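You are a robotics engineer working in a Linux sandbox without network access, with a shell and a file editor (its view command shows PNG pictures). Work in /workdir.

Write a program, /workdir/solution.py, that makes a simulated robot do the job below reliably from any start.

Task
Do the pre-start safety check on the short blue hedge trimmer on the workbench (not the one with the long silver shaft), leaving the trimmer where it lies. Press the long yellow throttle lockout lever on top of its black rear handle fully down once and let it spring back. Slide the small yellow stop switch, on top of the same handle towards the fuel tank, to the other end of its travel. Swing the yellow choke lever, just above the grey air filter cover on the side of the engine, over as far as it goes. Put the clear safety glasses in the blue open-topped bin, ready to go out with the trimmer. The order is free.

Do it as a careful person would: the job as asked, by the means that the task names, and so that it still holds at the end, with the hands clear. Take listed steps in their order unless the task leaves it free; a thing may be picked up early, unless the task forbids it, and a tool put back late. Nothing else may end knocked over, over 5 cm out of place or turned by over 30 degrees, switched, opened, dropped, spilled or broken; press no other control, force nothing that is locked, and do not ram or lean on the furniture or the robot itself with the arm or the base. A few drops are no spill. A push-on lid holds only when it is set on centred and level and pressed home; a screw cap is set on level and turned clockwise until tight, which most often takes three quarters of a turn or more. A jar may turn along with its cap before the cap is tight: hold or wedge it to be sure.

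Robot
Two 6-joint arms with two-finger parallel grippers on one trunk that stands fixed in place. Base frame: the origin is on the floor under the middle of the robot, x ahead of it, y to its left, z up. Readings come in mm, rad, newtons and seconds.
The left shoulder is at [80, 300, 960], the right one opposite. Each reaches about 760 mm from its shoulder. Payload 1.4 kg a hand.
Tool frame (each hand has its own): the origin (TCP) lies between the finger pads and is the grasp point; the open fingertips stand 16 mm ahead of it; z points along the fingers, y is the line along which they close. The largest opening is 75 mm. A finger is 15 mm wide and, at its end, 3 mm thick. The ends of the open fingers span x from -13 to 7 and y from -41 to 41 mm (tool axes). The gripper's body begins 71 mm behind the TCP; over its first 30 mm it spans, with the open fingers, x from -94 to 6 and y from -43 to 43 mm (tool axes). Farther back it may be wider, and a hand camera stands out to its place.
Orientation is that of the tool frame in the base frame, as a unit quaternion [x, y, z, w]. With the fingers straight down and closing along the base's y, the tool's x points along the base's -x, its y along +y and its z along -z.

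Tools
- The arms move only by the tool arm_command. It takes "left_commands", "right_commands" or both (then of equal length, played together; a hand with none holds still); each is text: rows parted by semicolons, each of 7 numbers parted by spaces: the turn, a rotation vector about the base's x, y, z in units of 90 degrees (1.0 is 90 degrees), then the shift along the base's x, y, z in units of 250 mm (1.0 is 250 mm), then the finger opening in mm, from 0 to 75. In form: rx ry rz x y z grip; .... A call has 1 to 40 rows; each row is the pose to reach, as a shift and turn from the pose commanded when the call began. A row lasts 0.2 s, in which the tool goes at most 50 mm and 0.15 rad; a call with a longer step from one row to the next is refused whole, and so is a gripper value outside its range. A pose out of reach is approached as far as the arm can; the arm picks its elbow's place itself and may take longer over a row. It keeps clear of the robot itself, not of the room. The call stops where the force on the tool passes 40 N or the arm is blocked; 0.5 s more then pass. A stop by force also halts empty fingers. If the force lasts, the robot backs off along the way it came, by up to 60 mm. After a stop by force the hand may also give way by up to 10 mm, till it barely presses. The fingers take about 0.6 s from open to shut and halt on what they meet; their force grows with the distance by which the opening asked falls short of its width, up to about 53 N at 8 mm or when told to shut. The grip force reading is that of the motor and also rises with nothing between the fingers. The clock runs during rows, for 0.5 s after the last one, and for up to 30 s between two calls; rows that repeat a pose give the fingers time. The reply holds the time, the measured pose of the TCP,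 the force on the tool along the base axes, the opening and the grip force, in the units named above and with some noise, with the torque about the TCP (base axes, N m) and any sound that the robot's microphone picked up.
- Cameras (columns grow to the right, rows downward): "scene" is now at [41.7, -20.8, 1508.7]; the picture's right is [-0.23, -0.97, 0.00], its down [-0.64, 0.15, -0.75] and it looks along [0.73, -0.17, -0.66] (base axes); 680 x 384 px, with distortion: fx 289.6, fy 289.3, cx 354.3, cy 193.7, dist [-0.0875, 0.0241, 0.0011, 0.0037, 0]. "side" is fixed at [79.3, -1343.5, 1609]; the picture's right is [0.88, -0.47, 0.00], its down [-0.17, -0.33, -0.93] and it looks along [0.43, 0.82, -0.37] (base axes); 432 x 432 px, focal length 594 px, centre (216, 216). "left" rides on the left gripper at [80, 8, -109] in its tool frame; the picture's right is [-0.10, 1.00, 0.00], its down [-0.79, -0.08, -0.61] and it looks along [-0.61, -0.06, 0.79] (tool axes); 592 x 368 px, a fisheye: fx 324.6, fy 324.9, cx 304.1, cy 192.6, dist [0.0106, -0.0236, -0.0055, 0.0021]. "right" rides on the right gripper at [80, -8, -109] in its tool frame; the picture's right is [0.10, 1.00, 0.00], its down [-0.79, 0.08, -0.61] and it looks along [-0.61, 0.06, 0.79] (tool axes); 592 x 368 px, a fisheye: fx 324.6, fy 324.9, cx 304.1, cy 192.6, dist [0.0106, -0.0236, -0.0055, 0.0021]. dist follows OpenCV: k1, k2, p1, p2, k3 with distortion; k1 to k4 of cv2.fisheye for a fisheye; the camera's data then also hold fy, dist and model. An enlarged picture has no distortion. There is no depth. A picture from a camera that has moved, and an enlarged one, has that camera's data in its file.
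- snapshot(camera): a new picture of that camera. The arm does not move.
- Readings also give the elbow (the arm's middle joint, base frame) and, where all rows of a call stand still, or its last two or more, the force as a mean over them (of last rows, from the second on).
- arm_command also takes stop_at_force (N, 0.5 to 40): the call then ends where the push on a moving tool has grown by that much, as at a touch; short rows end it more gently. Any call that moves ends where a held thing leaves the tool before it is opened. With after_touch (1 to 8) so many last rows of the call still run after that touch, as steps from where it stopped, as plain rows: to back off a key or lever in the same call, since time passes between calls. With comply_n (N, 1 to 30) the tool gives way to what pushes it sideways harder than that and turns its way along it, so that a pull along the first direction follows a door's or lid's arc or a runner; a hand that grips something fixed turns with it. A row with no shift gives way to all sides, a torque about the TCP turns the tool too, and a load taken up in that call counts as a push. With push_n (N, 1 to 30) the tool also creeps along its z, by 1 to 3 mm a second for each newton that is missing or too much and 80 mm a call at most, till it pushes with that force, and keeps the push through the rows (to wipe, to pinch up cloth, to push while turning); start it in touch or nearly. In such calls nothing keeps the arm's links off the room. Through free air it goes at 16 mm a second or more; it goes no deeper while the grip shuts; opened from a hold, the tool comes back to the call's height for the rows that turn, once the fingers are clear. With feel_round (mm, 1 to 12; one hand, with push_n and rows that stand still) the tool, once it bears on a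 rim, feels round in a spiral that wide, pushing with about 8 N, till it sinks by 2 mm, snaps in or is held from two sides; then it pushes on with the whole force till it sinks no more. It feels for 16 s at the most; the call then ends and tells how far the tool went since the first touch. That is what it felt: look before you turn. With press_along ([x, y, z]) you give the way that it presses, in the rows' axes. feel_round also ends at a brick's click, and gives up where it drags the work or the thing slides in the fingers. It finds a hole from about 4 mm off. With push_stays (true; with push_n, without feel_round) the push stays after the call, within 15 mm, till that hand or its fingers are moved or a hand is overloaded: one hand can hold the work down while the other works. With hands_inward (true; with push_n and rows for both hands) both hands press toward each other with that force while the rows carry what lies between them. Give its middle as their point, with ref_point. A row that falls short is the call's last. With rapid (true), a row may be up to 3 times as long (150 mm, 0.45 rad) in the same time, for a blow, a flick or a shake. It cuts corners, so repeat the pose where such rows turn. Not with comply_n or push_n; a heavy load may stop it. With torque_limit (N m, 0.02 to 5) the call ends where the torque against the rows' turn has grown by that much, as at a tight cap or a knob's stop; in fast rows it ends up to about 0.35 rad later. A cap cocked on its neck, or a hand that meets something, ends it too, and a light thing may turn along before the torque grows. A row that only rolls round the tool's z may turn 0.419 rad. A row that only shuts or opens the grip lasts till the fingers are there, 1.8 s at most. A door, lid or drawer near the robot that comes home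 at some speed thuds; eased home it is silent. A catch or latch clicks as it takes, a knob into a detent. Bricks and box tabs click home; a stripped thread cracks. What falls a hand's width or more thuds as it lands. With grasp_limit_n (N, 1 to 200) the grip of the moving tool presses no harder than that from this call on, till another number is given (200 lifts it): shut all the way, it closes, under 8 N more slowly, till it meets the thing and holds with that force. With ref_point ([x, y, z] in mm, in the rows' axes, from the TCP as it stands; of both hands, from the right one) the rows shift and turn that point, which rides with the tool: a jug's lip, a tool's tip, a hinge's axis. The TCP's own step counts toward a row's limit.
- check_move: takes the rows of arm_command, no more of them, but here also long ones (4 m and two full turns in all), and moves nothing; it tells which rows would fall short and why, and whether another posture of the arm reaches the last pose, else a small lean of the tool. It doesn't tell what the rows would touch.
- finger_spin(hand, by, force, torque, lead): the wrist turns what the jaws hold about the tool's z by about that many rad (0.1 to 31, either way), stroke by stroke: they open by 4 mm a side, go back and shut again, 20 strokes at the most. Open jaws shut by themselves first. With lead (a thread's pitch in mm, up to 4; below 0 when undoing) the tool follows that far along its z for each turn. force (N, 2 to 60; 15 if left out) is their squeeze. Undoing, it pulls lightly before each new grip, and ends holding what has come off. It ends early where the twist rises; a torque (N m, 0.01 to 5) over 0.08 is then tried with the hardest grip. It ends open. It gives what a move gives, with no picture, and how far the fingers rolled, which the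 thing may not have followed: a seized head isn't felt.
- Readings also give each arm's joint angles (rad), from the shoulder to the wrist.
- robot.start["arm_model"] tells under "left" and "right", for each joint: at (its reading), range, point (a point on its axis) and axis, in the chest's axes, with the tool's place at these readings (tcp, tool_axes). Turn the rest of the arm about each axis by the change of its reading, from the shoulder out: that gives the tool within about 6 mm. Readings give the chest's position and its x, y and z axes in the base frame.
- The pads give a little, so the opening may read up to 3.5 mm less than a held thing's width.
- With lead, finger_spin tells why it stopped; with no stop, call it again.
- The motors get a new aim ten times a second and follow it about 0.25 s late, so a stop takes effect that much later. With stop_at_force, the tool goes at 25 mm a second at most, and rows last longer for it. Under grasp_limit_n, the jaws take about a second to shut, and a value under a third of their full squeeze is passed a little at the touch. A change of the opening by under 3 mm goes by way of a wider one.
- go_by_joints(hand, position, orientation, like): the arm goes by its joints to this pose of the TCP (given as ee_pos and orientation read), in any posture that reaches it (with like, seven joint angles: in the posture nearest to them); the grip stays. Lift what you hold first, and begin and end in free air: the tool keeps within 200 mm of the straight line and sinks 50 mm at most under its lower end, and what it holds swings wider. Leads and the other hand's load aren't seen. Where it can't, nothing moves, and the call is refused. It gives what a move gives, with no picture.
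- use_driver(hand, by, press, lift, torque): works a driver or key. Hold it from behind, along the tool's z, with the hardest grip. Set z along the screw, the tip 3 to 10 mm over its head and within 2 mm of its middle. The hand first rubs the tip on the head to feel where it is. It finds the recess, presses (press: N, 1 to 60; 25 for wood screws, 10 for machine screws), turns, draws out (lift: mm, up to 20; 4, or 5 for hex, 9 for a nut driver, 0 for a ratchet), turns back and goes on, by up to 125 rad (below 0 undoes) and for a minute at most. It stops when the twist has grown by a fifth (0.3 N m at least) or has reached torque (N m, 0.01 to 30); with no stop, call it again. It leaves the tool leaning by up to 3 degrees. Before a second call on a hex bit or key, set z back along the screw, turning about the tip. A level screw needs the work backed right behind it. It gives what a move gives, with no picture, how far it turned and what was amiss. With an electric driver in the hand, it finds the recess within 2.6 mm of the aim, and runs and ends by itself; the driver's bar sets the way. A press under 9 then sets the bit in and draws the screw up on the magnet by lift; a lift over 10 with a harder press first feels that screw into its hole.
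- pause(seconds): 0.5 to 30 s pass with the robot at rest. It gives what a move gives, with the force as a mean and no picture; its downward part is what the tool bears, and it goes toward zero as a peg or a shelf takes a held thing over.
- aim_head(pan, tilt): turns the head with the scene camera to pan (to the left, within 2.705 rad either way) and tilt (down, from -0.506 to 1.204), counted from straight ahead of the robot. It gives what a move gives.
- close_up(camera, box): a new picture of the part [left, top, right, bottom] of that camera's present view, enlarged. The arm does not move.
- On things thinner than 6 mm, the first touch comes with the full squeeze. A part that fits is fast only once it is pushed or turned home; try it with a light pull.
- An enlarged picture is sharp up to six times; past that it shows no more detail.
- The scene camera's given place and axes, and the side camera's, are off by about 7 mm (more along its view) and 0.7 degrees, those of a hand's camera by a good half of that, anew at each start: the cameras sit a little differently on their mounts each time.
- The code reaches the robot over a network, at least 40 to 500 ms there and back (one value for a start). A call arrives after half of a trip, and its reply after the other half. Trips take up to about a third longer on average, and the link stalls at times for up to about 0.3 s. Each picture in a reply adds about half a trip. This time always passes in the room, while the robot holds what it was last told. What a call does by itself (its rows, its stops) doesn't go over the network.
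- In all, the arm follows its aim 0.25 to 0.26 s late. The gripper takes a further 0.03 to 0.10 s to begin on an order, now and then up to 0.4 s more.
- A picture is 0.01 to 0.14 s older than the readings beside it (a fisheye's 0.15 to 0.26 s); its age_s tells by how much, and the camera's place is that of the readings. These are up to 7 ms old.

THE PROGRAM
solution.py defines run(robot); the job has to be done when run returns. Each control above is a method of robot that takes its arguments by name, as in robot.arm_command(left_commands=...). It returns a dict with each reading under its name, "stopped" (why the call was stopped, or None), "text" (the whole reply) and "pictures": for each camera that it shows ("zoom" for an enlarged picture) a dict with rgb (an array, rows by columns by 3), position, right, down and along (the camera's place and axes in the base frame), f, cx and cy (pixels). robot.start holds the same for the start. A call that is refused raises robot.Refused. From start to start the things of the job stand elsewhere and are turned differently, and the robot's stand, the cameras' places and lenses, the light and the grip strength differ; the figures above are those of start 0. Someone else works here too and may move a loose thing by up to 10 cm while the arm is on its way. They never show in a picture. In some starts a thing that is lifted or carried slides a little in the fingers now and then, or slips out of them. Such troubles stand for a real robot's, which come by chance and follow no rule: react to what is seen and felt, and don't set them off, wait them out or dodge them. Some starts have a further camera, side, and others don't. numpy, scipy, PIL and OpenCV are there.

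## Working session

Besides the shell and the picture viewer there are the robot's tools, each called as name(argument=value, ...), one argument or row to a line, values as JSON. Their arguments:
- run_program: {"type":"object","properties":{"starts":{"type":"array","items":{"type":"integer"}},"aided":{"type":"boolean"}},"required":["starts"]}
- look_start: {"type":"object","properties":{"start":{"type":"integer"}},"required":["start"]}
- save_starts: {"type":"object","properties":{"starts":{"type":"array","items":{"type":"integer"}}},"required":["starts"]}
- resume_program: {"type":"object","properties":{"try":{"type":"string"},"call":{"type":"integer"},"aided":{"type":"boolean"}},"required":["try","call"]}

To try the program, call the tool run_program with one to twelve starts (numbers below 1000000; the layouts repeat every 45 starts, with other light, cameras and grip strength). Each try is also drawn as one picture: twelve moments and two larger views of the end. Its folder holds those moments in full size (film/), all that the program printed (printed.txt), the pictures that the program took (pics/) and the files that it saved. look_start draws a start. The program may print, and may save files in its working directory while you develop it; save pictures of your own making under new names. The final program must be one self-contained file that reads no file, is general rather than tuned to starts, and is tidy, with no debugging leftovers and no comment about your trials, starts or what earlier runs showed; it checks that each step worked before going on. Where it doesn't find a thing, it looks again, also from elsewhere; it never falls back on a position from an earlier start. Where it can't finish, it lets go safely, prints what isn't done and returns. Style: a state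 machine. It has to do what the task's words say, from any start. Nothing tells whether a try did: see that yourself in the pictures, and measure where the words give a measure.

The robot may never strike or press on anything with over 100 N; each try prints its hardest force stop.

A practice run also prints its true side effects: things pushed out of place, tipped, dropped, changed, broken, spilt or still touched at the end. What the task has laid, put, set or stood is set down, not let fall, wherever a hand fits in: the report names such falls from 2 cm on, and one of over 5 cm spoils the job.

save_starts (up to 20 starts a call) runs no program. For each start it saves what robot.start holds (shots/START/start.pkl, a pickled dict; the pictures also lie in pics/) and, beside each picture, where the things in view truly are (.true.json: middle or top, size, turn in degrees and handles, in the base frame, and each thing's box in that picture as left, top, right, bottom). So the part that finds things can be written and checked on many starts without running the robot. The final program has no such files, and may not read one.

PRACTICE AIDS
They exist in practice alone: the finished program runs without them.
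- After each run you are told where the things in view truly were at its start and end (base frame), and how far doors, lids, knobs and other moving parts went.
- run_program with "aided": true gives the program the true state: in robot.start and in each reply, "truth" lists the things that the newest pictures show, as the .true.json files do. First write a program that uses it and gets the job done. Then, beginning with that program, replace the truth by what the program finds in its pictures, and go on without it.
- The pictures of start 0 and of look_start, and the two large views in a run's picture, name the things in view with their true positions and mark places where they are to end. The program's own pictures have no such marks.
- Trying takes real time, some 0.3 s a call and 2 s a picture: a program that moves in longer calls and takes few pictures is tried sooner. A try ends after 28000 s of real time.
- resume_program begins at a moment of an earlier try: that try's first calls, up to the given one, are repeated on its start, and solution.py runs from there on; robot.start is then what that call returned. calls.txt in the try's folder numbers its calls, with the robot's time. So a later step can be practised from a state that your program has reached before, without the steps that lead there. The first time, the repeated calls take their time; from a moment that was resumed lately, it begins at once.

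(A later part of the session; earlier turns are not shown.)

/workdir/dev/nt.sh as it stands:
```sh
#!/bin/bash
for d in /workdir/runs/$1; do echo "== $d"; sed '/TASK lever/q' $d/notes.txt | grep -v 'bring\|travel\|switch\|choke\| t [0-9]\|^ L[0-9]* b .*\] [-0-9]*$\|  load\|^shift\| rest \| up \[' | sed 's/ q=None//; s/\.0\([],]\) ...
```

```bash
cd /workdir/dev; ls; cp -r src src_074; wc -l src/*.py; ./nt.sh '074_start653' 120
```

```text
al.py
ba.pkl
ba.py
ba0.pkl
bd.py
be.py
be2.py
be3.py
bh.py
bh2.py
bh3.py
bm.py
bn0.py
bn1.py
bn2.py
bn3.py
bs.pkl
bs0.py
bs1.py
bs2.py
bs3.py
build.sh
c1.py
c2.py
c3.py
c4.py
c5.py
c6.py
c7.py
cal.pkl
cal0.py
carve.py
cq.py
dr.py
e1.py
e10.py
e2.py
e3.py
e4.py
e5.py
e6.py
e7.py
e8.py
e9.py
ed.py
full.py
g2.py
gauge.py
gc.py
gl.pkl
gl0.py
gl1.py
gl2.py
gs.py
gt.py
hb.py
hb2.py
he.pkl
he.py
he2.py
ib.py
ib2.py
ib3.py
lay.py
lay2.py
lg.py
lh.py
lib0.py
lib1.py
lib2.py
lint.py
lo.py
lv.py
m0.png
m1.png
m2.png
m3.png
mont.py
nt.sh
o1.txt
o2.txt
off.pkl
off.py
old_40_job.py
ov.py
pl0.py
pl1.py
pl2.py
pl3.py
pl4.py
pl5.py
plA.txt
plB.txt
plB1.txt
plB2.txt
plC.txt
plD.txt
pl_0.txt
pl_1.txt
pl_2.txt
pl_3.txt
plc.py
pld.py
ps.py
pz0.py
pz1.py
pz2.py
pz3.py
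pz4.py
pz5.py
pz6.py
pz7.py
reach.py
reach2.py
reach3.py
reg.py
screws.pkl
screws.py
sfm.py
sfm2.py
sfm3.py
sfm4.py
sfm_m.pkl
sfm_x.pkl
shapes.pkl
shp.py
sm.py
sol.py
sol_dev_keep.py
src
src_024
src_027
src_031
src_032pre
src_036
src_040
src_043
src_048
src_054
src_057
src_058
src_059
src_061
src_066
src_067
src_069
src_final1
st.py
sv0.py
sv1.pkl
sv1.py
sv2.py
sv3.py
t.py
t1.py
t2.py
t3.py
t4.py
t5.py
t6.py
t7.py
t8.py
t9.py
tab.py
tb2.py
tp.py
truth.py
tt.py
tv.py
tv2.py
v.png
v2.png
va.png
vb.png
vp.py
vw.py
wd.py
xc.py
xd.py
xf.py
xf1.py
xg.py
xh.py
xp.py
xr.py
xs.py
xv.py
xv1.py
   269 src/10_geom.py
   134 src/15_fit.py
    96 src/20_trimmer.py
   139 src/25_things.py
   299 src/30_arm.py
   246 src/35_find.py
   276 src/38_plan.py
    38 src/39_controls.py
   507 src/50_job.py
    23 src/90_dev.py
  2027 total
== /workdir/runs/074_start653
TASK glasses 1|edge -216.0 0.3|correct right [-2.2 0.9 -3. ] [-3. 3. 0.]|pinch False 5 4|direct 195 1924 654 x=38 dip=64 lean=0 back=0 -> fall=41 low=14 tilt=44 roll=-20 clear=1 q=[-9 62 30 19 3 -17]|ideal [115. 134. 147. 169. 173. 197.]|staged 151 [ 589. -266. 945.] -32 [148. 148. 148.] 5.0 [0 0]|stage right [ 589. -266. 945.] [ 6. 37. 65. 50. 21. 35.]|plan 0 151 5 x=-1 dip=54 lean=10 back=10 -> fall=60 low=42 tilt=39 roll=-20 clear=1 q=[-9 62 30 19 3 -17]| L5 g 0.89 j=4/2 tip=[-21 -6 82]| L6 g 0.78 j=2/1 tip=[ -9 -20 45]| L7 g 0.86 j=1/0 tip=[ 5 -22 19]|gap 4.1|way out [0. 0. 0.] 46.0 46.0 29.0 31.0| L8 g held 0.76/0.76 j=4/1 tip=[ 6 -18 14]|release [-1.6 -0.5 -0.3] 4.1 [0.4 1. 0.8]|[([585 -261 945] -34 3 [920 969])|gap 0.2|TASK glasses 2|edge -216.0 0.3|correct right [ 0.2 -0.1 0.1] [-2. 0. 1.]|pinch False 0 8|direct 147 2159 632 x=-45 dip=90 lean=0 back=-0 -> fall=39 low=0 tilt=72 roll=24 clear=1 q=[-7 62 30 18 1 29]|ideal [101.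 142. 150. 154. 173. 175.]|plan 0 147 15 x=-46 dip=90 lean=20 back=-16 -> fall=39 low=0 tilt=72 roll=24 clear=1 q=[-7 62 30 18 1 29]| L14 g 0.93 j=5/1 tip=[-55 -27 91]| L15 g 0.89 j=1/1 tip=[-42 -18 50]| L16 g 0.74 j=6/2 tip=[-36 -6 16]| L17 g 0.75 j=5/1 tip=[-40 -14 21]| L18 g 0.71 j=5/1 tip=[-37 -4 23]|gap 4.1|way out [0. 0. 0.] 71.0 71.0 86.0 73.0| L19 g held 0.73/0.73 j=2/3 tip=[-39 -12 22]| view 304 -1.38 0.98 [-17. 28. 59. 43. 4. -4.]| L21 b 0.95/0.89/1 j=5/1 tip=[-14 211 146]| L22 g held 0.79/0.79 j=3/2 tip=[-39 -15 24]|re 144 f39|hover 195 elbow 29.0 31.0 [-1. -1. -3.]| L23 g held 0.75/0.75 j=4/3 tip=[-41 -15 28]| L25 b 0.00/0.00/0 LOST j=0/0 tip=[ 48 27 282]|hover 145 elbow 29.0 33.0 [-3. 0. -0.]| L26 g held 0.72/0.72 j=0/1 tip=[-40 -14 28]| L28 b 0.58/0.23/0 LOST j=3/0 tip=[ 42 14 236]|hover 95 elbow 29.0 27.0 [ 1. -0. 1.]| L30 b 0.83/0.33/2 LOST j=7/1 tip=[ 29 4 189]|hover 45 elbow 29.0 30.0 [-0. 1. 4.]| L32 b 0.97/0.33/0 LOST j=1/0 tip=[ 33 -7 148]|release [ 5.3 -4.9 -22.4] 4.1 [-0.4 -0.5 1.9]|[([757 -383 1003] -149 77 [926 1081])|gap 0.0| view 372 -1.71 1.0 [ -20. 26. 66. 21. -35. -106.]| L34 b 0.94/0.84/2 j=9/1 tip=[-10 135 238]| pale 941 0.71|[([806 -391 945] -159 0 [924 967])|TASK lever 1|
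```

```bash
cd /workdir/dev; cat src/38_plan.py src/39_controls.py
```

```text
# ---------------------------------------------------------------- planning the glasses' way
#
# A "room" is a list of (pose, boxes) to keep clear of. A "load" is the glasses' pose in the tool frame.

GROUND = vec([-2000, 2000, -2000, 2000, -500, 0])
BENCH = Pose(np.eye(3), BENCH_Z * UP), GROUND
EMPTY_GAP = 1.2
STAND_OFF = 70                  # how far back the hand first looks at the glasses
LIFTS = (12, 30, 55, 90, 130)   # the heights at which the way into the bin is checked for room
HOVERS = (195, 145, 95, 45)     # and those at which the hand stops on it to look
SLANTS = np.vstack([grid_of((0, -10, 10, -20, 20, -30, 30, -38, 38), [0]),    # how far the fingers may lean and twist
                    grid_of((0, -15, 15), (-25, 25))])                        # off the lens that they are to grip
GRIPS = {    # for each of the RESTS: where along the lens to grip, how far down the fingers, and how wide they open
    0: ((0, 16, 30, 41, 48), -6, 26), 180: ((28, 36, 44), -6, 26), 90: ((44, 50), 8, 64), -90: ((28, 36, 44), -4, 64)}


def clearance(room, centres, radii):
    gaps = [(box_distance(place.local(centres), boxes) - radii).min(-1) for place, boxes in room]
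    return np.nan_to_num(np.min(gaps, 0), nan=-100)


def shortfall(value, needed, liked):
    """A cost that is mild below what is liked and steep below what is needed."""
    return 0.6 * np.maximum(liked - value, 0) + 20 * np.maximum(needed - value, 0)


def usable(costs):
    return np.where(costs < 50, costs, np.inf)


def rated_hands(edge, level, dip, depth, gap, between, outside):
    """The hand's poses, each at all SLANTS, that have these edges `depth` down the fingers, and their costs: the
    fingers should have room from the points that are to lie between them and from those that are to stay outside."""
    axes = level @ turn("z", SLANTS[:, 1]) @ turn("x", SLANTS[:, 0]) @ turn("y", 90 + dip)
    hands = Pose(axes, edge + 10 * axes[:, :1, :, 2] - axes @ vec((depth - 9) / 3, 0, depth + 10))
    between = hands.local(between)
    room = np.maximum(outside_fingers(between, gap), gap / 2 - np.abs(between[..., 1])).min(-1) - 2
    room = np.minimum(room, outside_fingers(hands.local(outside), gap).min(-1, initial=np.inf) - 3)
    return hands, 3 * shortfall(room, 3, 9) + 0.015 * norm(SLANTS) ** 2


@functools.cache
def grips(rest):
    """Ways to grip the glasses from above: across the upper edge of a standing lens, or by both edges of a lying one.

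    Returns the hand's poses in their frame and the costs. The fingers should not tip the glasses far back as they
    shut, which would prise the temples open on the bench."""
    places, depth, gap = GRIPS[rest]
    x, flip, dip = grid_of(np.unique(np.outer(places, [-1, 1])), (0, 180), range(30, 109, 6)).T[..., None]
    brow, standing = BROW[np.abs(BROW[:, 0] - x).argmin(1), None], rest % 180 == 0
    edge = brow[..., :3] + UP * ((lens_foot(x) - brow[..., 2]) * abs(rest) / 180)[..., None]
    level = turn("z", standing * bearing(brow[..., 3:])) @ turn("x", -rest) @ turn("z", flip)
    parts = (LENS, BEHIND_LENS) if standing else (np.vstack([LENS, BEHIND_LENS]), np.zeros((0, 3)))
    hands, costs = rated_hands(edge, level, dip, depth, gap, *parts)
    tipped = -elevation((hands @ hands[:, :1].inverse()).R[..., 1]) * (rest == 0)
    return hands, usable(costs + 0.05 * np.abs(x) + 3 * np.maximum(tipped - 10, 0))


@functools.cache
def pinches():
    """As grips, for pinching the folded temples of upright glasses together where they cross."""
    flip, dip = grid_of((0, 180), range(30, 109, 6)).T[..., None]
    hands, costs = rated_hands(TEMPLES_CROSS, turn("z", flip), dip, *GRIPS[0][1:], BEHIND_LENS, LENS)
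    return hands, usable(costs)


def held_off(hands, distance, up=UP):
    """The poses drawn back along the fingers and somewhat upwards, within the plane between them."""
    return hands.shifted(distance * apply(hands.R, unit(unit(up @ hands.R * [1, 0, 1]) - 1.5 * UP)))


def bench_edge(view, trimmer):
    """A frame on the bench's front edge, with x inwards: the innermost long line at which the light drops."""
    offset, yaw = grid_of(range(-420, -110, 4), span(20, 1)).T
    frames = Pose(turn("z", trimmer.yaw + yaw), trimmer(np.outer(offset, [1, 0, 0])))
    inner, outer = (view.project(frames(grid_of([x], range(-700, 300, 16), [0]))) for x in (6, -6))
    shade = np.log(view.rgb[..., 0] + 10)
    drop = (np.clip(sample(shade, inner) - sample(shade, outer), -0.3, 0.3) * view.shows(outer)).mean(1)
    note("edge", offset[np.flatnonzero(drop >= 0.85 * drop.max())[-1]], drop.max().round(2))  #DEV
    return frames[np.flatnonzero(drop >= 0.85 * drop.max())[-1]]


def free_spots(edge, room, glasses):
    """Other poses for the glasses on the bench, safely away from its edge and clear of the things on it."""
    inwards, along, yaw = grid_of((44, 54, 66, 80, 100, 130, 170), span(400, 20), range(0, 360, 15)).T
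    middle, turns = glasses(GLASSES_MIDDLE) * [1, 1, 0] + BENCH_Z * UP, turn("z", yaw)
    places = edge(np.c_[inwards, edge.local(middle)[1] + along, 0 * along])
    spots = Pose(turns @ glasses.R, places + turns @ (glasses.p - middle))
    points = spots(GLASSES[::2])
    return spots[(edge.local(points)[..., 0].min(1) > 10) & (clearance(room[1:], points, 0) > 17)]


def way_out(arm, room, edge, hand, load, margin):
    """The level shift that draws the gripped glasses out from under or beside things, till `margin` clear of them."""
    shifts = grid_of(span(2.4 * margin, 6), span(2.4 * margin, 6), [0])
    hands = hand.shifted(shifts)
    way = [arm.raised(hands, height) for height in LIFTS]
    load_gap = np.min([clearance(room[1:], pose(load(GLASSES)), 0) for pose in way], 0)
    hand_gap = np.min([clearance(room[1:], *arm.spheres(pose, 0)) for pose in way], 0)
    inwards = edge.local(hands(load(GLASSES_MIDDLE)))[:, 0]
    costs = (norm(shifts) + 3 * np.maximum(margin - load_gap, 0) + 2 * np.maximum(30 - inwards, 0)
             + shortfall(hand_gap, 5, 12) + shortfall(arm.ease(hands), 3, 9))
    note("way out", shifts[costs.argmin()], load_gap[len(shifts) // 2].round(), load_gap[costs.argmin()].round(), hand_gap[costs.argmin()].round(), inwards[costs.argmin()].round())  #DEV
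    return shifts[costs.argmin()]


class Transfer:
    """A plan to take the glasses to the bin, with the first of the arms.

    `grip` is the hand's pose in the glasses' frame and `release` that in the bin's frame. If the lens is hemmed in,
    the plan is only for `sliding` them into the open by the temples. If no grip at their present place suits the bin,
    `stage` is the hand's pose for setting them down at a handier one. Both may fall to either arm.
    Poses of the hand like those that were `tried` before are avoided."""

    def __init__(self, arms, room, glasses, bin_pose, spots, tried):
        self.arm, self.room, self.bin_pose, self.tried = arms[0], room, bin_pose, tried
        self.rng = np.random.default_rng(len(tried))
        self.rest = min(RESTS, key=lambda rest: norm(turn("x", rest)[2] - glasses.R[2]))
        self.gap, self.stage = GRIPS[self.rest][2], None
        picking, pinching = (np.array([self.grip_costs(arm, glasses, *table) for arm in arms])
                             for table in (grips(self.rest), pinches()))
        self.sliding = self.rest == 0 and pinching.min() + 50 < min(picking.min(), 300)
        note("pinch", self.sliding, round(min(picking.min(), 1e4)), round(min(pinching.min(), 1e4)))  #DEV
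        if self.sliding:
            mover, *chosen = np.unravel_index(pinching.argmin(), pinching.shape)
            self.arm, self.grip = arms[mover], pinches()[0][tuple(chosen)]
            self.load = self.grip.inverse()
            note("slide", self.arm.side, SLANTS[chosen[1]], chosen[0], self.arm.posture_at(glasses @ self.grip).round())  #DEV
        else:
            self.choose_grip(arms, spots, picking)

    def choose_grip(self, arms, spots, picking):
        """Chooses among the grips on the lens, given their costs for each arm, together with a release."""
        hands, costs = grips(self.rest)
        (starts, tightness), loads = self.hands_in_bin(), hands[:, 0].inverse()
        rough = np.array([tightness + self.load_cost(starts, load) for load in loads])

        def best_releases(grip_costs, count):
            best = np.argsort(grip_costs + rough.min(1))[:count]
            return best, *zip(*(self.improved(starts[np.argsort(rough[grip])[:12]], loads[grip]) for grip in best))

        best, releasing, releases = best_releases(picking[0].min(1), 10)
        totals = picking[0, best].min(1) + releasing
        cost, mover, chosen = totals.min(), 0, best[totals.argmin()]
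        self.release_cost, self.release = releasing[totals.argmin()], releases[totals.argmin()]
        note("direct", round(min(cost, 1e4)), len(spots.p), len(tightness), describe(self.arm, self.room, None, self.bin_pose, hands[chosen, 0], loads[chosen], self.release))  #DEV
        if cost > 65:
            best, releasing, _ = best_releases(costs.min(1), 16)
            note("ideal", np.sort(releasing)[::3].round())  #DEV
            onward = hands[best], costs[best] + np.array(releasing)[:, None]
            staging = self.best_stage(arms, spots, picking, onward, min(cost, 600) - 10 - 8 * len(self.tried))
            if staging:
                cost, mover, chosen, self.stage = staging
                note("stage", arms[mover].side, (self.stage @ loads[chosen])(GLASSES_MIDDLE).round(), arms[mover].posture_at(self.stage).round())  #DEV
        if cost > 600:
            raise Trouble("there is no way to take the glasses to the bin")
        self.arm, self.grip, self.load = arms[mover], hands[chosen, picking[mover, chosen].argmin()], loads[chosen]
        note("plan", self.rest, round(cost), round(picking[mover, chosen].min()), describe(self.arm, self.room, None, self.bin_pose, self.grip, self.load, self.release))  #DEV

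    def best_stage(self, arms, spots, picking, onward, limit):
        """Chooses where to set the glasses down so that one of the `onward` grips can be taken, even if they come to
        lie a little askew. Returns the cost of it all, the numbers of the arm and the grip, and the hand's pose;
        or None if that would cost more than the limit."""
        def regripping(spot):
            return self.grip_costs(self.arm, spot, *onward).min()

        best, able = None, np.flatnonzero(picking.min((0, 2)) < 200)
        hands, costs = (table[able, :5] for table in grips(self.rest))
        near = np.flatnonzero(norm(spots.p - self.arm.base) < 610)
        for spot in spots[self.rng.permutation(near)[:800]] if len(able) else ():
            least = regripping(spot)
            if least + picking.min() / 2 > limit - 4:
                continue
            setting = np.array([self.grip_costs(arm, spot, hands, 2 * costs) for arm in arms])
            moving = picking[:, able].min(2) + setting.min(2)
            mover, grip = np.unravel_index(moving.argmin(), moving.shape)
            askew = [regripping(spot.turned(turn("z", yaw), spot.p).shifted([6, 0, 0])) for yaw in (-10, 10)]
            cost = np.minimum([least, *askew], 300).mean() + moving.min() / 2
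            if cost < limit:
                limit, best = cost, (cost, mover, able[grip], spot @ hands[grip, setting[mover, grip].argmin()])
                said = ("staged", round(cost), spot(GLASSES_MIDDLE).round(), round(spot.yaw), np.round([least, *askew]), np.round(moving.min()), SLANTS[setting[mover, grip].argmin()])  #DEV
        if best: note(*said)  #DEV
        return best

    def grip_costs(self, arm, glasses, hands, costs):
        """Adds to the costs of grips how tight it is to come there and to lift, and how poorly the glasses are seen."""
        costs = np.where(arm.ease(glasses @ hands) > 0, costs, np.inf)
        near = np.isfinite(costs)
        if not near.any():
            return costs
        poses = glasses @ hands[near]
        way = [held_off(poses, distance) for distance in (0, 30, STAND_OFF)] + [arm.raised(poses, h) for h in (25, 55)]
        gap = np.min([clearance(self.room, *arm.spheres(pose, self.gap)) for pose in way], 0)
        eyes, lines = way[1](HAND_CAMERA), glasses(GLASSES_LINES)
        seen = arm.can_see(way[1].local(lines))
        for place, boxes in self.room:
            seen &= ~behind_boxes(place.local(eyes)[:, None], place.local(lines), boxes)
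        costs[near] += (shortfall(gap, 5, 12) + shortfall(np.min([arm.ease(pose) for pose in way], 0), 3, 9)
                        + shortfall(arm.posture_at(poses)[:, 2], 38, 56) + shortfall(30 * seen.mean(1), 15, 27)
                        + shortfall(eyes[:, 2] - BENCH_Z, 40, 90)
                        + sum(40 * (norm(poses(HAND_CAMERA) - pose(HAND_CAMERA)) < 45) for pose in self.tried))
        return costs

    def hand_cost(self, hands):
        """How tight it is for the arm to come down to these poses in the bin; only at the end may it come close.

        The fingers should be side by side there, or the glasses would stay lying on the lower one."""
        arm, poses = self.arm, self.bin_pose @ hands
        gaps = [clearance(self.room, *arm.spheres(arm.raised(poses, h), self.gap)) for h in (0, *LIFTS)]
        return (shortfall(gaps[0], 1, 3) + shortfall(np.min(gaps[1:], 0), 8, 16) + shortfall(arm.ease(poses), 5, 14)
                + shortfall(-np.abs(elevation(poses.R[..., 1])), -24, -10))

    def load_cost(self, hands, load):
        """Rates hands at these poses in the bin: the glasses should keep clear of the walls and lie as flat as can be.
        The more they stand on end, the longer before that pose they must touch the floor, so that they do not fall."""
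        points = hands(load(GLASSES))
        low = points[..., 2].min(-1) - BIN_FLOOR
        propped = np.maximum(hands(load(GLASSES_MIDDLE))[..., 2] - GLASSES_MIDDLE[2] - BIN_FLOOR - low, 0)
        late = low + np.interp(propped, [8, 30], [-2, 12])
        fall = np.maximum(propped + np.maximum(low, 0) - 10, 0) * ramp(low, -12, 3)
        inside = (vec(70, 110) - np.abs(points[..., :2]).max(-2)).min(-1)
        return (0.6 * propped + 3 * fall + shortfall(late, -2, 0) + np.maximum(late, 0) + shortfall(inside, 5, 12)
                + 0.5 * shortfall(elevation(hands.R @ load.R @ turn("x", self.rest)[2]), 5, 40))

    def hands_in_bin(self):
        """A random choice of the poses that the hand can take in or just over the bin, and their costs."""
        arm, bin_pose = self.arm, self.bin_pose
        for count in (60000, 300000):
            axes = turn("z", bearing(bin_pose.p - arm.base) - bin_pose.yaw)
            for axis, low, high in (("y", 90, 195), ("x", -55, 55), ("z", -110, 110)):
                axes = axes @ turn(axis, self.rng.uniform(low, high, count))
            hands = at_tip(axes, self.rng.uniform([-62, -110, 12], [62, 105, 135], (count, 3)))
            hands = hands[np.abs(elevation(hands.R[..., 1])) < 26]
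            hands = hands[arm.ease(bin_pose @ hands) > 4][:count // 10]
            hands = hands[clearance(self.room, *arm.spheres(bin_pose @ hands, self.gap)) > 1][:2000]
            if len(hands.p) > 800:
                break
        if not len(hands.p):
            raise Trouble("the bin is out of reach")
        return hands, self.hand_cost(hands)

    def improved(self, hands, load, freedom=1.0):
        """Nudges these poses of the hand in the bin towards the gentlest release; returns its cost and the pose."""
        for size in np.geomspace(0.8 * freedom, 0.08, int(8 + 14 * freedom)):
            noise = np.vstack([np.zeros((len(hands.p), 6)), self.rng.normal(size=(120, 6)) * size])
            parents = hands[np.arange(len(noise)) % len(hands.p)]
            turns = Rotation.from_rotvec(0.13 * noise[:, :3]).as_matrix()
            tries = at_tip(turns @ parents.R, parents(TIP) + 12 * noise[:, 3:])
            lifted = [self.arm.raised(self.bin_pose @ tries, height)(load(GLASSES)) for height in LIFTS]
            walls = np.min([clearance([(self.bin_pose, BIN_WALLS)], points, 2) for points in lifted], 0)
            costs = self.hand_cost(tries) + self.load_cost(tries, load) + shortfall(walls, 4, 14)
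            hands = tries[np.argsort(costs)[:6]]
        return costs.min(), hands[0]

    def adapt(self, room, bin_pose, freedom):
        """Adapts the release to where the bin has been seen and to how the glasses sit in the fingers."""
        self.room, self.bin_pose = room, bin_pose
        cost, self.release = self.improved(self.release[None], self.load, freedom)
        note("replan", round(cost), describe(self.arm, room, None, bin_pose, self.load.inverse(), self.load, self.release))  #DEV
        if cost > 500:
            raise Trouble("the glasses cannot be set down gently in the bin")

    def renew(self, room, bin_pose):
        """Finds a release for the present grip after the bin has been moved."""
        self.room, self.bin_pose = room, bin_pose
        hands, tightness = self.hands_in_bin()
        starts = [self.release[None], hands[np.argsort(tightness + self.load_cost(hands, self.load))[:12]]]
        cost, self.release = min((self.improved(hands, self.load) for hands in starts), key=lambda plan: plan[0])
        note("renew", round(cost), round(self.release_cost), describe(self.arm, room, None, bin_pose, self.load.inverse(), self.load, self.release))  #DEV
        if cost > max(self.release_cost + 15, 45):
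            raise Trouble("the grip does not suit the bin at its new place")

    def over_bin(self, height):
        return self.arm.raised(self.bin_pose @ self.release, height)


# ---------------------------------------------------------------- the ways to the controls
#
# A route lists poses of the hand in the trimmer's frame, each with the tolerance to which it is to
# be met; the first one is in free air. `skew` turns the hand away from square for an easier reach.

LEVER_GAP, SWITCH_GAP, CHOKE_GAP = 62, 42, 75
RIGHT_TIP, CHOKE_HEIGHT = TIP - [0, CHOKE_GAP / 2, 0], 144
HANDLE_GAP = 34    # with the fingers shut on the handle and the lever down


def lever_route(skew):
    """The open fingers go over and under the handle, behind the trigger, to squeeze the lever down."""
    up = vec(0, 0.326, 0.946)
    axes = rotation(np.radians(skew) * up) @ tool_axes(0, 0, 71)
    end = Pose(axes, vec(3, 151, 133.3) - 21.5 * up).backed(16)
    return [(end.backed(100), None), (end.backed(30), vec(3, 2, 2)), (end, vec(2, 2, 2))]


def switch_route(skew):
    """One finger comes down behind the switch and one before the handle's end, to draw the two together."""
    axes = tool_axes(skew, 12, 15)
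    over = at_tip(axes, vec(3, 72, 152))
    return [(over.shifted(turn("z", skew) @ [-63, 0, 8]), None), (over, vec(2, 2, 2)),
            (at_tip(axes, vec(3, 71.5, 139)), vec(2, 2, 1.5))]


def choke_route(skew):
    """The right finger alone slips in between the lever's end and the plug lead."""
    axes = tool_axes(skew + 3, 15)
    steps = [([-135, -144, 172], None), ([-97, -146, 154], vec(6, 3, 3)),
             ([-82, -147.3, 146.5], vec(3.5, 1, 1.5)), ([-65.5, -147.6, CHOKE_HEIGHT], vec(2, 2, 1.5))]
    return [(Pose(axes, tip - axes @ RIGHT_TIP), tolerance) for tip, tolerance in steps]


ROUTES = {"lever": (lever_route, (0, -8, 8, -16, 16)), "switch": (switch_route, (0, -8, 8, -16, 16)),
          "choke": (choke_route, (0, -6, 8, 16))}
```

```bash
cd /workdir/dev; sed -n 1,260p src/50_job.py
```

```text
# ---------------------------------------------------------------- the job

class Job:
    """A state machine: each state is a method that returns the next one, or None at the end."""

    TASKS = {"glasses": "putting the safety glasses in the bin", "lever": "pressing the throttle lockout lever",
             "switch": "sliding the stop switch", "choke": "swinging the choke lever"}
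    TRIES = 10       # for each task
    PATIENCE = 16    # troubles in all

    def __init__(self, robot):
        self.robot = robot
        self.arms = [Arm(robot, side) for side in ("left", "right")]
        self.head = Head(robot)
        self.trimmer, self.bin = Trimmer(), Bin()
        self.glasses = Glasses(self.trimmer)
        self.done = dict.fromkeys(self.TASKS, False)
        self.tries, self.troubles = collections.Counter(), 0
        self.sighted = {}       # where each thing was found
        self.arm = None         # the arm at work
        self.edge = None        # a frame on the bench's front edge
        self.plan = None        # how it is to take the glasses to the bin
        self.grips_tried = []   # the hand's poses for picking them up so far
        self.taken_at = None    # where it picked them up, while it holds them

    # ---- states

    def stow(self):
        """Brings the hands up from in front of the bench."""
        self.trimmer.pose = self.trimmer.guess(self.head.view)
        for arm in self.arms:
            x, y, z = arm.pose.p
            arm.move(Pose(arm.pose.R, [x - 15, y, max(z, BENCH_Z + 90)]))
            arm.play(arm.path((arm.posture_at(arm.pose)[0], *FOLDED)))
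        return self.survey

    def survey(self):
        """Rests the arms, finds the trimmer and reads how its switch and choke stand."""
        for arm in self.arms:
            self.clear_view(arm)
        self.arm = None
        self.head.face(self.work_area().mean(0))
        if not self.find(self.trimmer, self.head, self.wide_views()):
            raise Trouble("the trimmer could not be found")
        self.done.update({name: self.trimmer.states[name] > 0.91 for name in ("switch", "choke")})
        return self.next_task

    def next_task(self):
        states = {"glasses": self.find_glasses, "lever": self.press_lever,
                  "switch": self.slide_switch, "choke": self.swing_choke}
        for task, state in states.items():
            if not self.done[task] and self.tries[task] < self.TRIES:
                self.tries[task] += 1
                note("TASK", task, self.tries[task])  #DEV
                return state
        return self.finish

    def find_glasses(self):
        glasses = self.glasses
        glasses.forget()
        if not self.find(self.bin, self.head, self.wide_views()):
            raise Trouble("the bin could not be found")
        if not self.find(glasses, self.head, self.close_views()):
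            arm = self.take_up(self.arms_near(self.bin)[0])
            self.find(glasses, arm, self.hand_views(arm))
        if glasses.pose and not self.bin.holds(glasses.pose(GLASSES_MIDDLE)):
            return self.plan_glasses
        return self.inspect_bin

    def plan_glasses(self):
        room, glasses = self.room(self.glasses), self.glasses.pose
        self.edge = bench_edge(self.head.face(glasses.p), self.trimmer.pose)
        arms, spots = self.arms_near(self.bin), free_spots(self.edge, room, glasses)
        self.take_up(arms[0])
        self.plan = Transfer(arms, room, glasses, self.bin.pose, spots, self.grips_tried)
        self.take_up(self.plan.arm)
        return self.slide_glasses if self.plan.sliding else self.pick_glasses

    def slide_glasses(self):
        self.grasp(45)
        self.let_go(self.arm.raised(self.taken_at, 4), self.taken_at)
        return self.survey

    def pick_glasses(self):
        arm, plan = self.arm, self.plan
        offset = self.grasp(25)
        arm.move(arm.raised(self.taken_at, 10), arm.raised(self.taken_at, 55), step=12)
        self.check_load(arm.look())
        if not plan.stage:
            return self.carry_glasses
        self.set_down(plan.stage.shifted(offset))
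        return self.survey

    def carry_glasses(self):
        """Takes the glasses to where the hand has a good view of the bin, keeping them over the bench if it can."""
        arm, plan = self.arm, self.plan
        hover = arm.posture_at(plan.over_bin(HOVERS[0]))

        def cost(pose):
            outside = max(0, 60 - self.edge.local(pose(plan.load.p))[0])
            return norm(arm.posture_at(pose) - hover) / 100 + outside / 150 - 2 * self.bin_framed(pose)

        self.check_load(self.view_bin(cost))
        self.aim_release(0.7)
        return self.place_glasses

    def place_glasses(self):
        """Comes down in steps, checking the glasses and the bin at each one."""
        arm, plan = self.arm, self.plan
        self.travel(arm, arm.posture_at(plan.over_bin(HOVERS[0])))
        for above, height in zip(HOVERS[:1] + HOVERS, HOVERS):
            arm.move(plan.over_bin(above), plan.over_bin(height), step=15)
            note("hover", height, "elbow", arm.posture_at(plan.over_bin(height))[2].round(), arm.posture_at(arm.pose)[2].round(), (arm.pose.p - plan.over_bin(height).p).round())  #DEV
            arm.mark()
            view = arm.look()
            self.check_load(view)
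            if self.bin_was_moved():
                arm.retrace()
                return self.carry_glasses
            if self.bin.track(view, (5, 0.8)):
                self.aim_release(0.3)
        self.let_go(plan.over_bin(HOVERS[-1]), plan.over_bin(-5))
        return self.inspect_bin

    def inspect_bin(self):
        """Looks into the bin, and again from elsewhere for the parts of its floor that were hidden."""
        self.take_up(self.arms_near(self.bin)[0])
        eyes = []

        def cost(pose):
            eye = pose(HAND_CAMERA)
            repeats = sum(norm(eye - earlier) < 100 for earlier in eyes)
            return repeats - self.bin.floor_seen(eye, *eyes) - self.bin_framed(pose) / (1 + 2 * len(eyes))

        for _ in range(3):
            view = self.view_bin(cost, 75)
            self.done["glasses"] = self.bin.shows_glasses(view)
            note(GLASSES_TRUE())  #DEV
            if self.done["glasses"]:
                return self.next_task
            eyes.append(view.eye)
        raise Trouble("the glasses are not seen in the bin")

    def press_lever(self):
        arm, trimmer = self.approach("lever", LEVER_GAP), self.trimmer
        for force in (15, 25):
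            arm.set_fingers(0, force)
            self.done["lever"] = abs(arm.gap - HANDLE_GAP) < 4 and not trimmer.lever_is_up(arm.look())
            note("gap", arm.gap, self.done["lever"], TRUE())  #DEV
            if self.done["lever"]:
                break
        arm.set_fingers(LEVER_GAP)
        arm.retrace()
        if not self.done["lever"]:
            raise Trouble("the lockout lever did not go all the way down")
        if not trimmer.lever_is_up(self.look(trimmer, PARTS["lever"][0].mean(0), 8)):
            raise Trouble("the lockout lever was not seen to spring back")
        return self.next_task

    def slide_switch(self):
        arm, trimmer = self.approach("switch", SWITCH_GAP), self.trimmer
        arm.set_fingers(0, 10)
        note("gap", arm.gap)  #DEV
        arm.set_fingers(SWITCH_GAP - 6)
        arm.retrace()
        view = self.look(trimmer, PARTS["switch"][0].mean(0), 8, unsure=["switch"])
        trimmer.states["switch"] = trimmer.state_of(view, "switch")
        self.done["switch"] = trimmer.states["switch"] > 0.8
        if not self.done["switch"]:
            raise Trouble("the stop switch did not go all the way")
        return self.next_task

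    def swing_choke(self):
        """Leans the finger on the lever's end and draws it outwards at an even height; the survey checks it."""
        arm, frame = self.approach("choke", CHOKE_GAP), self.trimmer.pose
        del arm.trail[1:]    # straight out afterwards, so as not to brush the lever back
        hooked = arm.pose.turned(rotation(np.radians(8) * frame.R[:, 0]), arm.pose(RIGHT_TIP))
        arm.move(hooked.shifted((30 - 12 * self.trimmer.states["choke"]) * frame.R[:, 1]), step=6)
        for x in range(-68, -97, -3):
            tip = frame.local(arm.pose(RIGHT_TIP))
            note("  push", tip.round(), arm.force.round())  #DEV
            push = np.clip([x - tip[0], 2, CHOKE_HEIGHT - tip[2]], [-5, 0, -3], [0, 2, 1])
            arm.move(arm.pose.shifted(frame.R @ push))
        arm.move(arm.pose.shifted(-15 * frame.R[:, 0]), step=8)
        arm.retrace()
        return self.survey

    def recover(self):
        """Lets go safely and backs away."""
        if self.arm:
            if self.arm.gap < EMPTY_GAP:
                self.taken_at = None
            if not self.taken_at and self.arm.grip == 0:
                self.arm.set_fingers(min(75, self.arm.gap + 18))
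            self.arm.retrace()
            if self.taken_at:
                self.set_down(self.taken_at)
        return self.survey if self.troubles < self.PATIENCE else self.finish

    def finish(self):
        if self.arm:
            self.travel(self.arm, self.arm.rests[0])
        return None

    def state_after(self, trouble):
        print(f"Trouble: {trouble}.")
        note("TROUBLE", trouble)  #DEV
        self.troubles += 1
        return self.recover if self.troubles < self.PATIENCE + 3 else None

    def report(self):
        undone = [words for task, words in self.TASKS.items() if not self.done[task]]
        print(f"Not done: {'; '.join(undone)}." if undone else "The whole job is done.")

    # ---- looking round

    def find(self, thing, camera, views):
        if any(thing.search(view, camera) for view in views):
            self.sighted[thing] = thing.pose
            return True
        return False

    def work_area(self):
        """Points round the trimmer and what lies near it, which the head should be able to see."""
        return self.trimmer.pose(grid_of([-200, 0], np.linspace(-650, 200, 8), [40]))

    def wide_views(self):
        yield self.head.view
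        for heading in (0, -45, 45, -80, 80):
            yield self.head.face(turn("z", heading) @ [650, 0, BENCH_Z])

    def bench_places(self):
        """Places all over the bench, starting from between the trimmer and the bin."""
        middle = (self.trimmer.pose.p + self.bin.pose.p) / 2 - 120 * self.trimmer.pose.R[:, 0]
        offsets = sorted(grid_of([0, 250], span(700, 350), [0]), key=norm)
        return [middle + self.trimmer.pose.R @ offset for offset in offsets]

    def close_views(self):
        return (self.head.zoom(place, 620) for place in self.bench_places())

    def hand_views(self, arm):
        """Views of the nearer places from the hand, for what glare or clutter hides from the head."""
        for place in self.bench_places()[:4]:
            for pose in self.viewpoints(place, (45, 35, 55, 25), (380, 330, 440))[:1]:
                self.travel(arm, arm.posture_at(pose), 75)
                yield arm.look()

    def viewpoints(self, point, rises, distances, turns=(0,), rolls=(0,), squints=(0,)):
        """Poses in free air and easy reach from which the hand's camera shows the point beyond the fingertips,
        or with a squint to one side of them."""
        arm, (rise, distance, aside, roll, squint) = self.arm, grid_of(rises, distances, turns, rolls, squints).T
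        sight = tool_axes(bearing(point - arm.base) + aside, rise, roll)
        axes = sight @ turn("x", squint) @ turn("y", 20)
        poses = Pose(axes, point - distance[:, None] * sight[:, :, 2] - axes @ HAND_CAMERA)
        poses = poses[(arm.ease(poses) > 8) & (arm.posture_at(poses)[:, 2] > 42)]
        return poses[self.leeways(arm, poses).min(0) > 45]

    # ---- moving about
```

```bash
cd /workdir/dev; sed -n 260,510p src/50_job.py; cat build.sh; cat src/90_dev.py
```

```text
    # ---- moving about

    def room(self, *without):
        return [BENCH] + [(thing.pose, thing.boxes) for thing in (self.trimmer, self.bin, self.glasses)
                          if thing.pose and thing not in without]

    def leeways(self, arm, poses):
        """How near the arm and its load come to each thing (rows) at each of the poses (columns)."""
        laden = arm is self.arm and self.taken_at
        centres, radii = arm.spheres(poses, 0 if laden else max(arm.gap, 40))
        if laden:
            centres = np.hstack([centres, poses(self.plan.load(GLASSES))])
            radii = np.r_[radii, np.full(len(GLASSES), 2)]
        room = self.room(self.bin, self.glasses if laden else None)
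        room += [(self.bin.pose, BIN_BLOCK)] if self.bin.pose else []
        return np.array([clearance([item], centres, radii) for item in room])

    def travel(self, arm, posture, grip=None):
        """To the posture, by that one of several ways which best keeps clear of things."""
        ends = np.array([arm.posture_at(arm.pose), posture], float)
        if not np.isfinite(ends).all():
            raise Trouble(f"the place is out of the {arm.side} arm's reach")
        ways = [[*(ends - np.outer(lifts, np.eye(6)[1])), posture] for lifts in grid_of(*[[0, 8, 16, 28]] * 2)]
        if not self.taken_at:
            ways += [[(ends[1, 0], *FOLDED), posture], [*[(swing, *FOLDED) for swing in ends[:, 0]], posture]]

        def cost(path):
            return (np.maximum(60 - self.leeways(arm, path), 0) ** 2).sum() + 60 * len(path.p)

        best = min((arm.path(*way) for way in ways), key=cost)
        note("  travel", arm.side, len(best.p), self.leeways(arm, best).min(1).round())  #DEV
        arm.play(best, grip)

    def clear_view(self, arm):
        """Rests the arm where it hides least of the work from the head."""
        sights = np.linspace(self.head.view.eye, self.work_area(), 25)

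        def hiding(posture):
            pose, joints = arm.forward(vec(*posture))
            links = np.vstack([np.linspace(arm.base, joints[0], 4), arm.spheres(pose, 0)[0][::3]])
            return self.leeways(arm, pose).min() < 50, (norm(sights[:, :, None] - links).min((0, 2)) < 90).sum()

        self.rest(arm, min(arm.rests, key=hiding))

    def rest(self, arm, posture):
        if np.abs(arm.posture_at(arm.pose) - posture).max() > 5:
            self.travel(arm, posture)

    def arms_near(self, thing):
        return sorted(self.arms, key=lambda arm: norm(thing.pose.p - arm.base))

    def take_up(self, arm):
        """Makes this the arm at work: folds the other one aside and checks its camera and its readings."""
        if arm is not self.arm:
            other, = set(self.arms) - {arm}
            self.rest(other, other.rests[0])
            self.arm = arm
            ARM[0] = arm  #DEV
            if arm.camera_shift is None:
                self.find_camera(arm)
            self.align(arm)
        return arm

    def find_camera(self, arm):
        """Holds the open hand up against the ceiling to find where its camera sits."""
        for swing in (0, 25, -25):
            self.travel(arm, (self.trimmer.pose.yaw + swing, *RAISED), 75)
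            picture = self.robot.close_up(camera=arm.side, box=[174, 20, 434, 280])["pictures"]["zoom"]
            shift = camera_shift(View(picture), arm.pose, arm.gap)
            note("shift", arm.side, shift if shift is None else shift.round(1))  #DEV
            if shift is not None and norm(shift) < 20:
                arm.camera_shift = shift
                return
        raise Trouble(f"the {arm.side} camera does not show the fingertips")

    def align(self, arm):
        """Corrects the arm's readings so that its camera sees the trimmer where the head has seen it."""
        trimmer = self.trimmer
        trimmer.pose = sighted = self.sighted[trimmer]
        middle = TRIMMER_MIDDLE + [0, np.clip(sighted.local(arm.base)[1], -100, 110), 15]
        for pose in self.viewpoints(sighted(middle), (20, 10, 30, 40), (330, 380, 290, 450))[:1]:
            self.travel(arm, arm.posture_at(pose), 50)
            self.look(trimmer, middle, 75)
            found, trimmer.pose = trimmer.pose, sighted
            arm.correct(sighted @ found.inverse() @ arm.pose)

    # ---- working by the hand's camera

    def look(self, thing, target, reach=0, **options):
        view = self.arm.look()
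        if not thing.track(view, target, reach, **options):
            raise Trouble(f"the {thing.name} could not be recognised from the hand")
        return view

    def bring(self, thing, goal, tolerance, step=15, frame=np.eye(3)):
        """Brings the hand to a pose in the thing's frame by sight; `frame` turns that frame to the tolerance's."""
        arm, strain = self.arm, np.zeros(3)

        def error(pose):
            return frame @ (goal(TIP) - thing.pose.local(pose(TIP)))

        arm.mark()
        for attempt in range(15):
            before = norm(error(arm.pose))
            pose = arm.pointing_at(thing.pose(goal(TIP)))
            if attempt == 0 or (np.abs(error(pose)) > 0.8 * tolerance).any():
                pose = thing.pose @ goal
            q0, e0, lead0 = arm.posture_at(arm.pose), error(arm.pose), arm.lead  #DEV
            arm.move(pose, step=step)
            note("   bring", attempt, e0.round(), error(arm.pose).round(), "want", (arm.posture_at(pose) - q0).round(1), "got", (arm.posture_at(arm.pose) - q0).round(1), "lead", (arm.lead - lead0).round(1), arm.force.round())  #DEV
            strain = strain + error(arm.pose) if norm(error(arm.pose)) > 0.7 * before else np.zeros(3)
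            if norm(strain) > 14:
                break
            if attempt % 3 == 2 or (np.abs(error(arm.pose)) < 0.8 * tolerance).all():
                self.look(thing, goal(TIP))
                if (np.abs(error(arm.pose)) < tolerance).all():
                    return
        raise Trouble(f"the hand could not be lined up with the {thing.name}")

    def approach(self, control, grip):
        """Takes the arm that reaches the control best along its route; returns that arm."""
        trimmer, (route_of, skews) = self.trimmer, ROUTES[control]

        def comfort(option):
            arm, skew = option
            ease = min(arm.ease(self.sighted[trimmer] @ pose) for pose, _ in route_of(skew))
            return min(ease, 12) - abs(skew) / 3 + (arm is self.arm)

        arm, skew = max(itertools.product(self.arms, skews), key=comfort)
        note(control, arm.side, skew, round(comfort((arm, skew))))  #DEV
        route = route_of(skew)
        self.take_up(arm)
        self.travel(arm, arm.posture_at(trimmer.pose @ route[0][0]), grip)
        self.look(trimmer, route[-1][0](TIP), 35)
        for pose, tolerance in route[1:]:
            self.bring(trimmer, pose, tolerance, step=max(6, min(15, norm(trimmer.pose(pose.p) - arm.pose.p) / 3)))
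        return arm

    # ---- handling the glasses

    def grasp(self, margin):
        """Grips the glasses as planned and notes where they would be `margin` clear of things.

        Returns how far from the planned place the hand has found them."""
        arm, glasses, plan = self.arm, self.glasses, self.plan
        planned, frame = glasses.pose @ plan.grip, turn("x", plan.rest)
        self.travel(arm, arm.posture_at(held_off(planned, STAND_OFF)), plan.gap)
        self.grips_tried.append(planned)
        self.look(glasses, plan.grip.p, 24)
        self.bring(glasses, held_off(plan.grip, 32, frame[2]), vec(6, 3.5, 4), frame=frame)
        self.bring(glasses, plan.grip, vec(6, 5, 4), step=10, frame=frame)
        arm.set_fingers(0, 15)
        note("gap", arm.gap)  #DEV
        if arm.gap < EMPTY_GAP:
            raise Trouble("the fingers missed the glasses")
        arm.trail = []
        self.taken_at = arm.pose.shifted(way_out(arm, plan.room, self.edge, planned, plan.load, margin))
        return arm.pose.p - planned.p

    def view_bin(self, cost, grip=None):
        """A picture in which the hand has recognised the bin, from a viewpoint of low cost."""
        arm, eyes = self.arm, []
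        for _ in range(4):
            poses = self.viewpoints(self.bin.pose([0, 0, 45]), range(20, 90, 8), (280, 320, 360, 410),
                                    turns=span(45, 15), rolls=span(90, 30), squints=span(25, 25))
            pose = min(poses, key=lambda pose: cost(pose) + sum(norm(pose(HAND_CAMERA) - eye) < 100 for eye in eyes))
            note("  view", len(poses.p), round(cost(pose), 2), self.bin_framed(pose).round(2), arm.posture_at(pose).round())  #DEV
            self.travel(arm, arm.posture_at(pose), grip)
            view = arm.look()
            if not self.bin_was_moved():
                if self.bin.track(view, (10, 1.2)):
                    return view
                eyes.append(view.eye)
        raise Trouble("the bin could not be recognised from the hand")

    def bin_framed(self, pose):
        """How much of the bin the hand's camera would show from there, past the fingers and their load."""
        edges = pose.local(self.bin.pose(BIN_EDGES[:, :3]))
        seen = self.arm.can_see(edges)
        if self.taken_at:
            seen &= ~behind_boxes(self.plan.load.local(HAND_CAMERA), self.plan.load.local(edges), Glasses.boxes)
        return seen.mean()

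    def bin_was_moved(self):
        """Has the head look past the arm at the bin; if its place has changed, notes that and plans for it."""
        before = self.sighted[self.bin]
        view = self.head.zoom(before(BIN_MIDDLE), 680)
        self.arm.mask(view)
        pose = self.bin.seen_again(view, before)
        if not pose or norm(pose(BIN_INSIDE) - before(BIN_INSIDE)).max() < 18:
            return False
        self.bin.pose = self.sighted[self.bin] = pose
        if self.taken_at:
            self.plan.renew(self.room(self.glasses), pose)
        return True

    def aim_release(self, freedom):
        """Adapts the plan to the bin as the hand has just seen it."""
        room = [(self.bin.pose, np.vstack([BIN_BOXES, GROUND])), (self.trimmer.pose, TRIMMER_BOXES)]
        self.plan.adapt(room, self.bin.pose, freedom)

    def check_load(self, view):
        """Makes sure that the glasses are still held, and sees how they sit in the fingers."""
        arm, glasses = self.arm, self.glasses
        note("  load", arm.gap, GLASSES_TRUE())  #DEV
        if arm.gap < EMPTY_GAP:
            raise Trouble("the glasses slipped out of the fingers")
        glasses.pose = arm.pose @ self.plan.load
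        eye, points = self.bin.pose.local(view.eye), self.bin.pose.local(glasses.pose(GLASSES))
        if behind_boxes(eye, points, BIN_BOXES).mean() < 0.1:
            glasses.track_held(view, arm.pose)
            self.plan.load = arm.pose.inverse() @ glasses.pose

    def let_go(self, above, pose):
        """Sets the glasses down at the pose, and feels just over them that they do not hang on a finger."""
        arm = self.arm
        arm.move(above, step=15)
        for back, up in ((0, 48), (48, 0), (55, 25), (0, 0)):
            arm.steer(pose, step=8)
            note("release", (pose.p - arm.pose.p).round(1), arm.gap, arm.force); arm.look(); note(GLASSES_TRUE())  #DEV
            arm.set_fingers(self.plan.gap)
            if back or up:
                arm.steer(arm.raised(arm.pose.backed(back), up), step=10)
                arm.set_fingers(0, 15)
                note("gap", arm.gap)  #DEV
                if arm.gap < EMPTY_GAP:
                    break
        self.taken_at = None
        self.glasses.forget()
        arm.retrace()

    def set_down(self, pose):
        """Sets the glasses down on the bench, with the hand at this pose."""
        arm = self.arm
        self.travel(arm, arm.posture_at(arm.raised(pose, 80)))
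        arm.mark()
        self.let_go(arm.raised(pose, 45), arm.raised(pose, -4))


def run(robot):
    job = Job(robot)
    state = job.stow
    while state:
        try:
            state = state()
        except (Trouble, robot.Refused, ValueError, IndexError, cv2.error) as trouble:    # a fit may break down too
            state = job.state_after(trouble)
    job.report()
#!/bin/bash
# usage: build.sh [experiment.py]  (keeps #DEV lines)   |   build.sh final
cd /workdir/dev
if [ "$1" = final ]; then cat src/*.py | grep -v '#DEV' > ../solution.py
else cat src/*.py $1 > ../solution.py; fi
cat src/*.py > sol.py
python3 -m py_compile ../solution.py
import pickle  #DEV
LOG = []; LAST = {}; ARM = [None]  #DEV
def note(*a):  #DEV
    if __name__ == "sol": print(*a)  #DEV
    else:  #DEV
        with open("notes.txt", "a") as f: print(*a, file=f)  #DEV
def TRUE():  #DEV
    return {t["name"].split()[-2]: t.get("now") for t in LAST.get("truth", []) if t["name"].split()[-2] in ("lockout", "stop", "choke", "throttle")}  #DEV
def describe(arm, room, G, B, hand, load, rel):  #DEV
    pts = rel(load(GLASSES)); lean = np.degrees(norm(rotvec_of((hand @ load).R)))  #DEV
    return f"x={hand.p[0]:.0f} dip={np.degrees(np.arccos(abs(load.R[2, 0]))):.0f} fwd={load(GLASSES_MIDDLE)[0]:.0f} lean={lean:.0f} back={-elevation((hand @ load).R[:, 1]):.0f} q={G and arm.posture_at(G @ hand).round().astype(int).tolist()} -> fall={rel(load(GLASSES_MIDDLE))[2] - 28:.0f} low={pts[:, 2].min() - 3:.0f} tilt={np.degrees(np.arccos((rel @ load).R[2, 2])):.0f} roll={elevation(rel.R[:, 1]):.0f} clear={clearance(room, *arm.spheres(B @ rel, 26)):.0f} q={np.nan_to_num(arm.posture_at(B @ rel)).round().astype(int).tolist()}"  #DEV
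def log(thing, view, pose, text, found, **more):  #DEV
    arm = ARM[0] if view.fisheye else None; extra = ""  #DEV
    if arm and thing.pose is not None:  #DEV
        d = thing.pose.inverse() @ pose; tip = pose.local(arm.pose(TIP))  #DEV
        extra = f"j={norm(d(tip) - tip):.0f}/{np.degrees(norm(rotvec_of(d.R))):.0f} tip={tip.round().astype(int)} gap={arm.gap:.0f}"  #DEV
    else: extra = f"{pose.p.round().astype(int)} {pose.yaw:.0f}"  #DEV
    note(f" L{len(LOG)} {thing.name[0]} {text}{'' if found else ' LOST'} {extra}", *(TRUE().values() if thing.name == 'trimmer' else ()))  #DEV
    LOG.append(dict(name=thing.name, view={k: (cv2.imencode('.png', v.astype(np.uint8))[1] if k in ('rgb', 'blind') else v) for k, v in view.__dict__.items() if 'edges' not in k}, pose=(pose.R, pose.p), prior=thing.pose and (thing.pose.R, thing.pose.p), tool=arm and (arm.pose.R, arm.pose.p), gap=arm and arm.gap, states=dict(getattr(thing, 'states', {})), truth=LAST.get("truth"), found=found, **more))  #DEV
    if __name__ != "sol":  #DEV
        with open(f"log{(len(LOG) - 1) // 40}.pkl", "ab") as f: pickle.dump(LOG[-1], f)  #DEV
    LOG[-1] = None  #DEV
def GLASSES_TRUE(): return [(t["centre"], t.get("yaw"), t.get("tilt"), t.get("foot_top_z")) for t in LAST["truth"] if t["name"] in ("safety glasses", "parts bin")]  #DEV
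```

```bash
cd /workdir/dev; ./build.sh final; python3 lint.py; grep -c DEV ../solution.py; cp ../solution.py final_074.py
```

```text
unused def run
long lines []
1957 lines []
0
```

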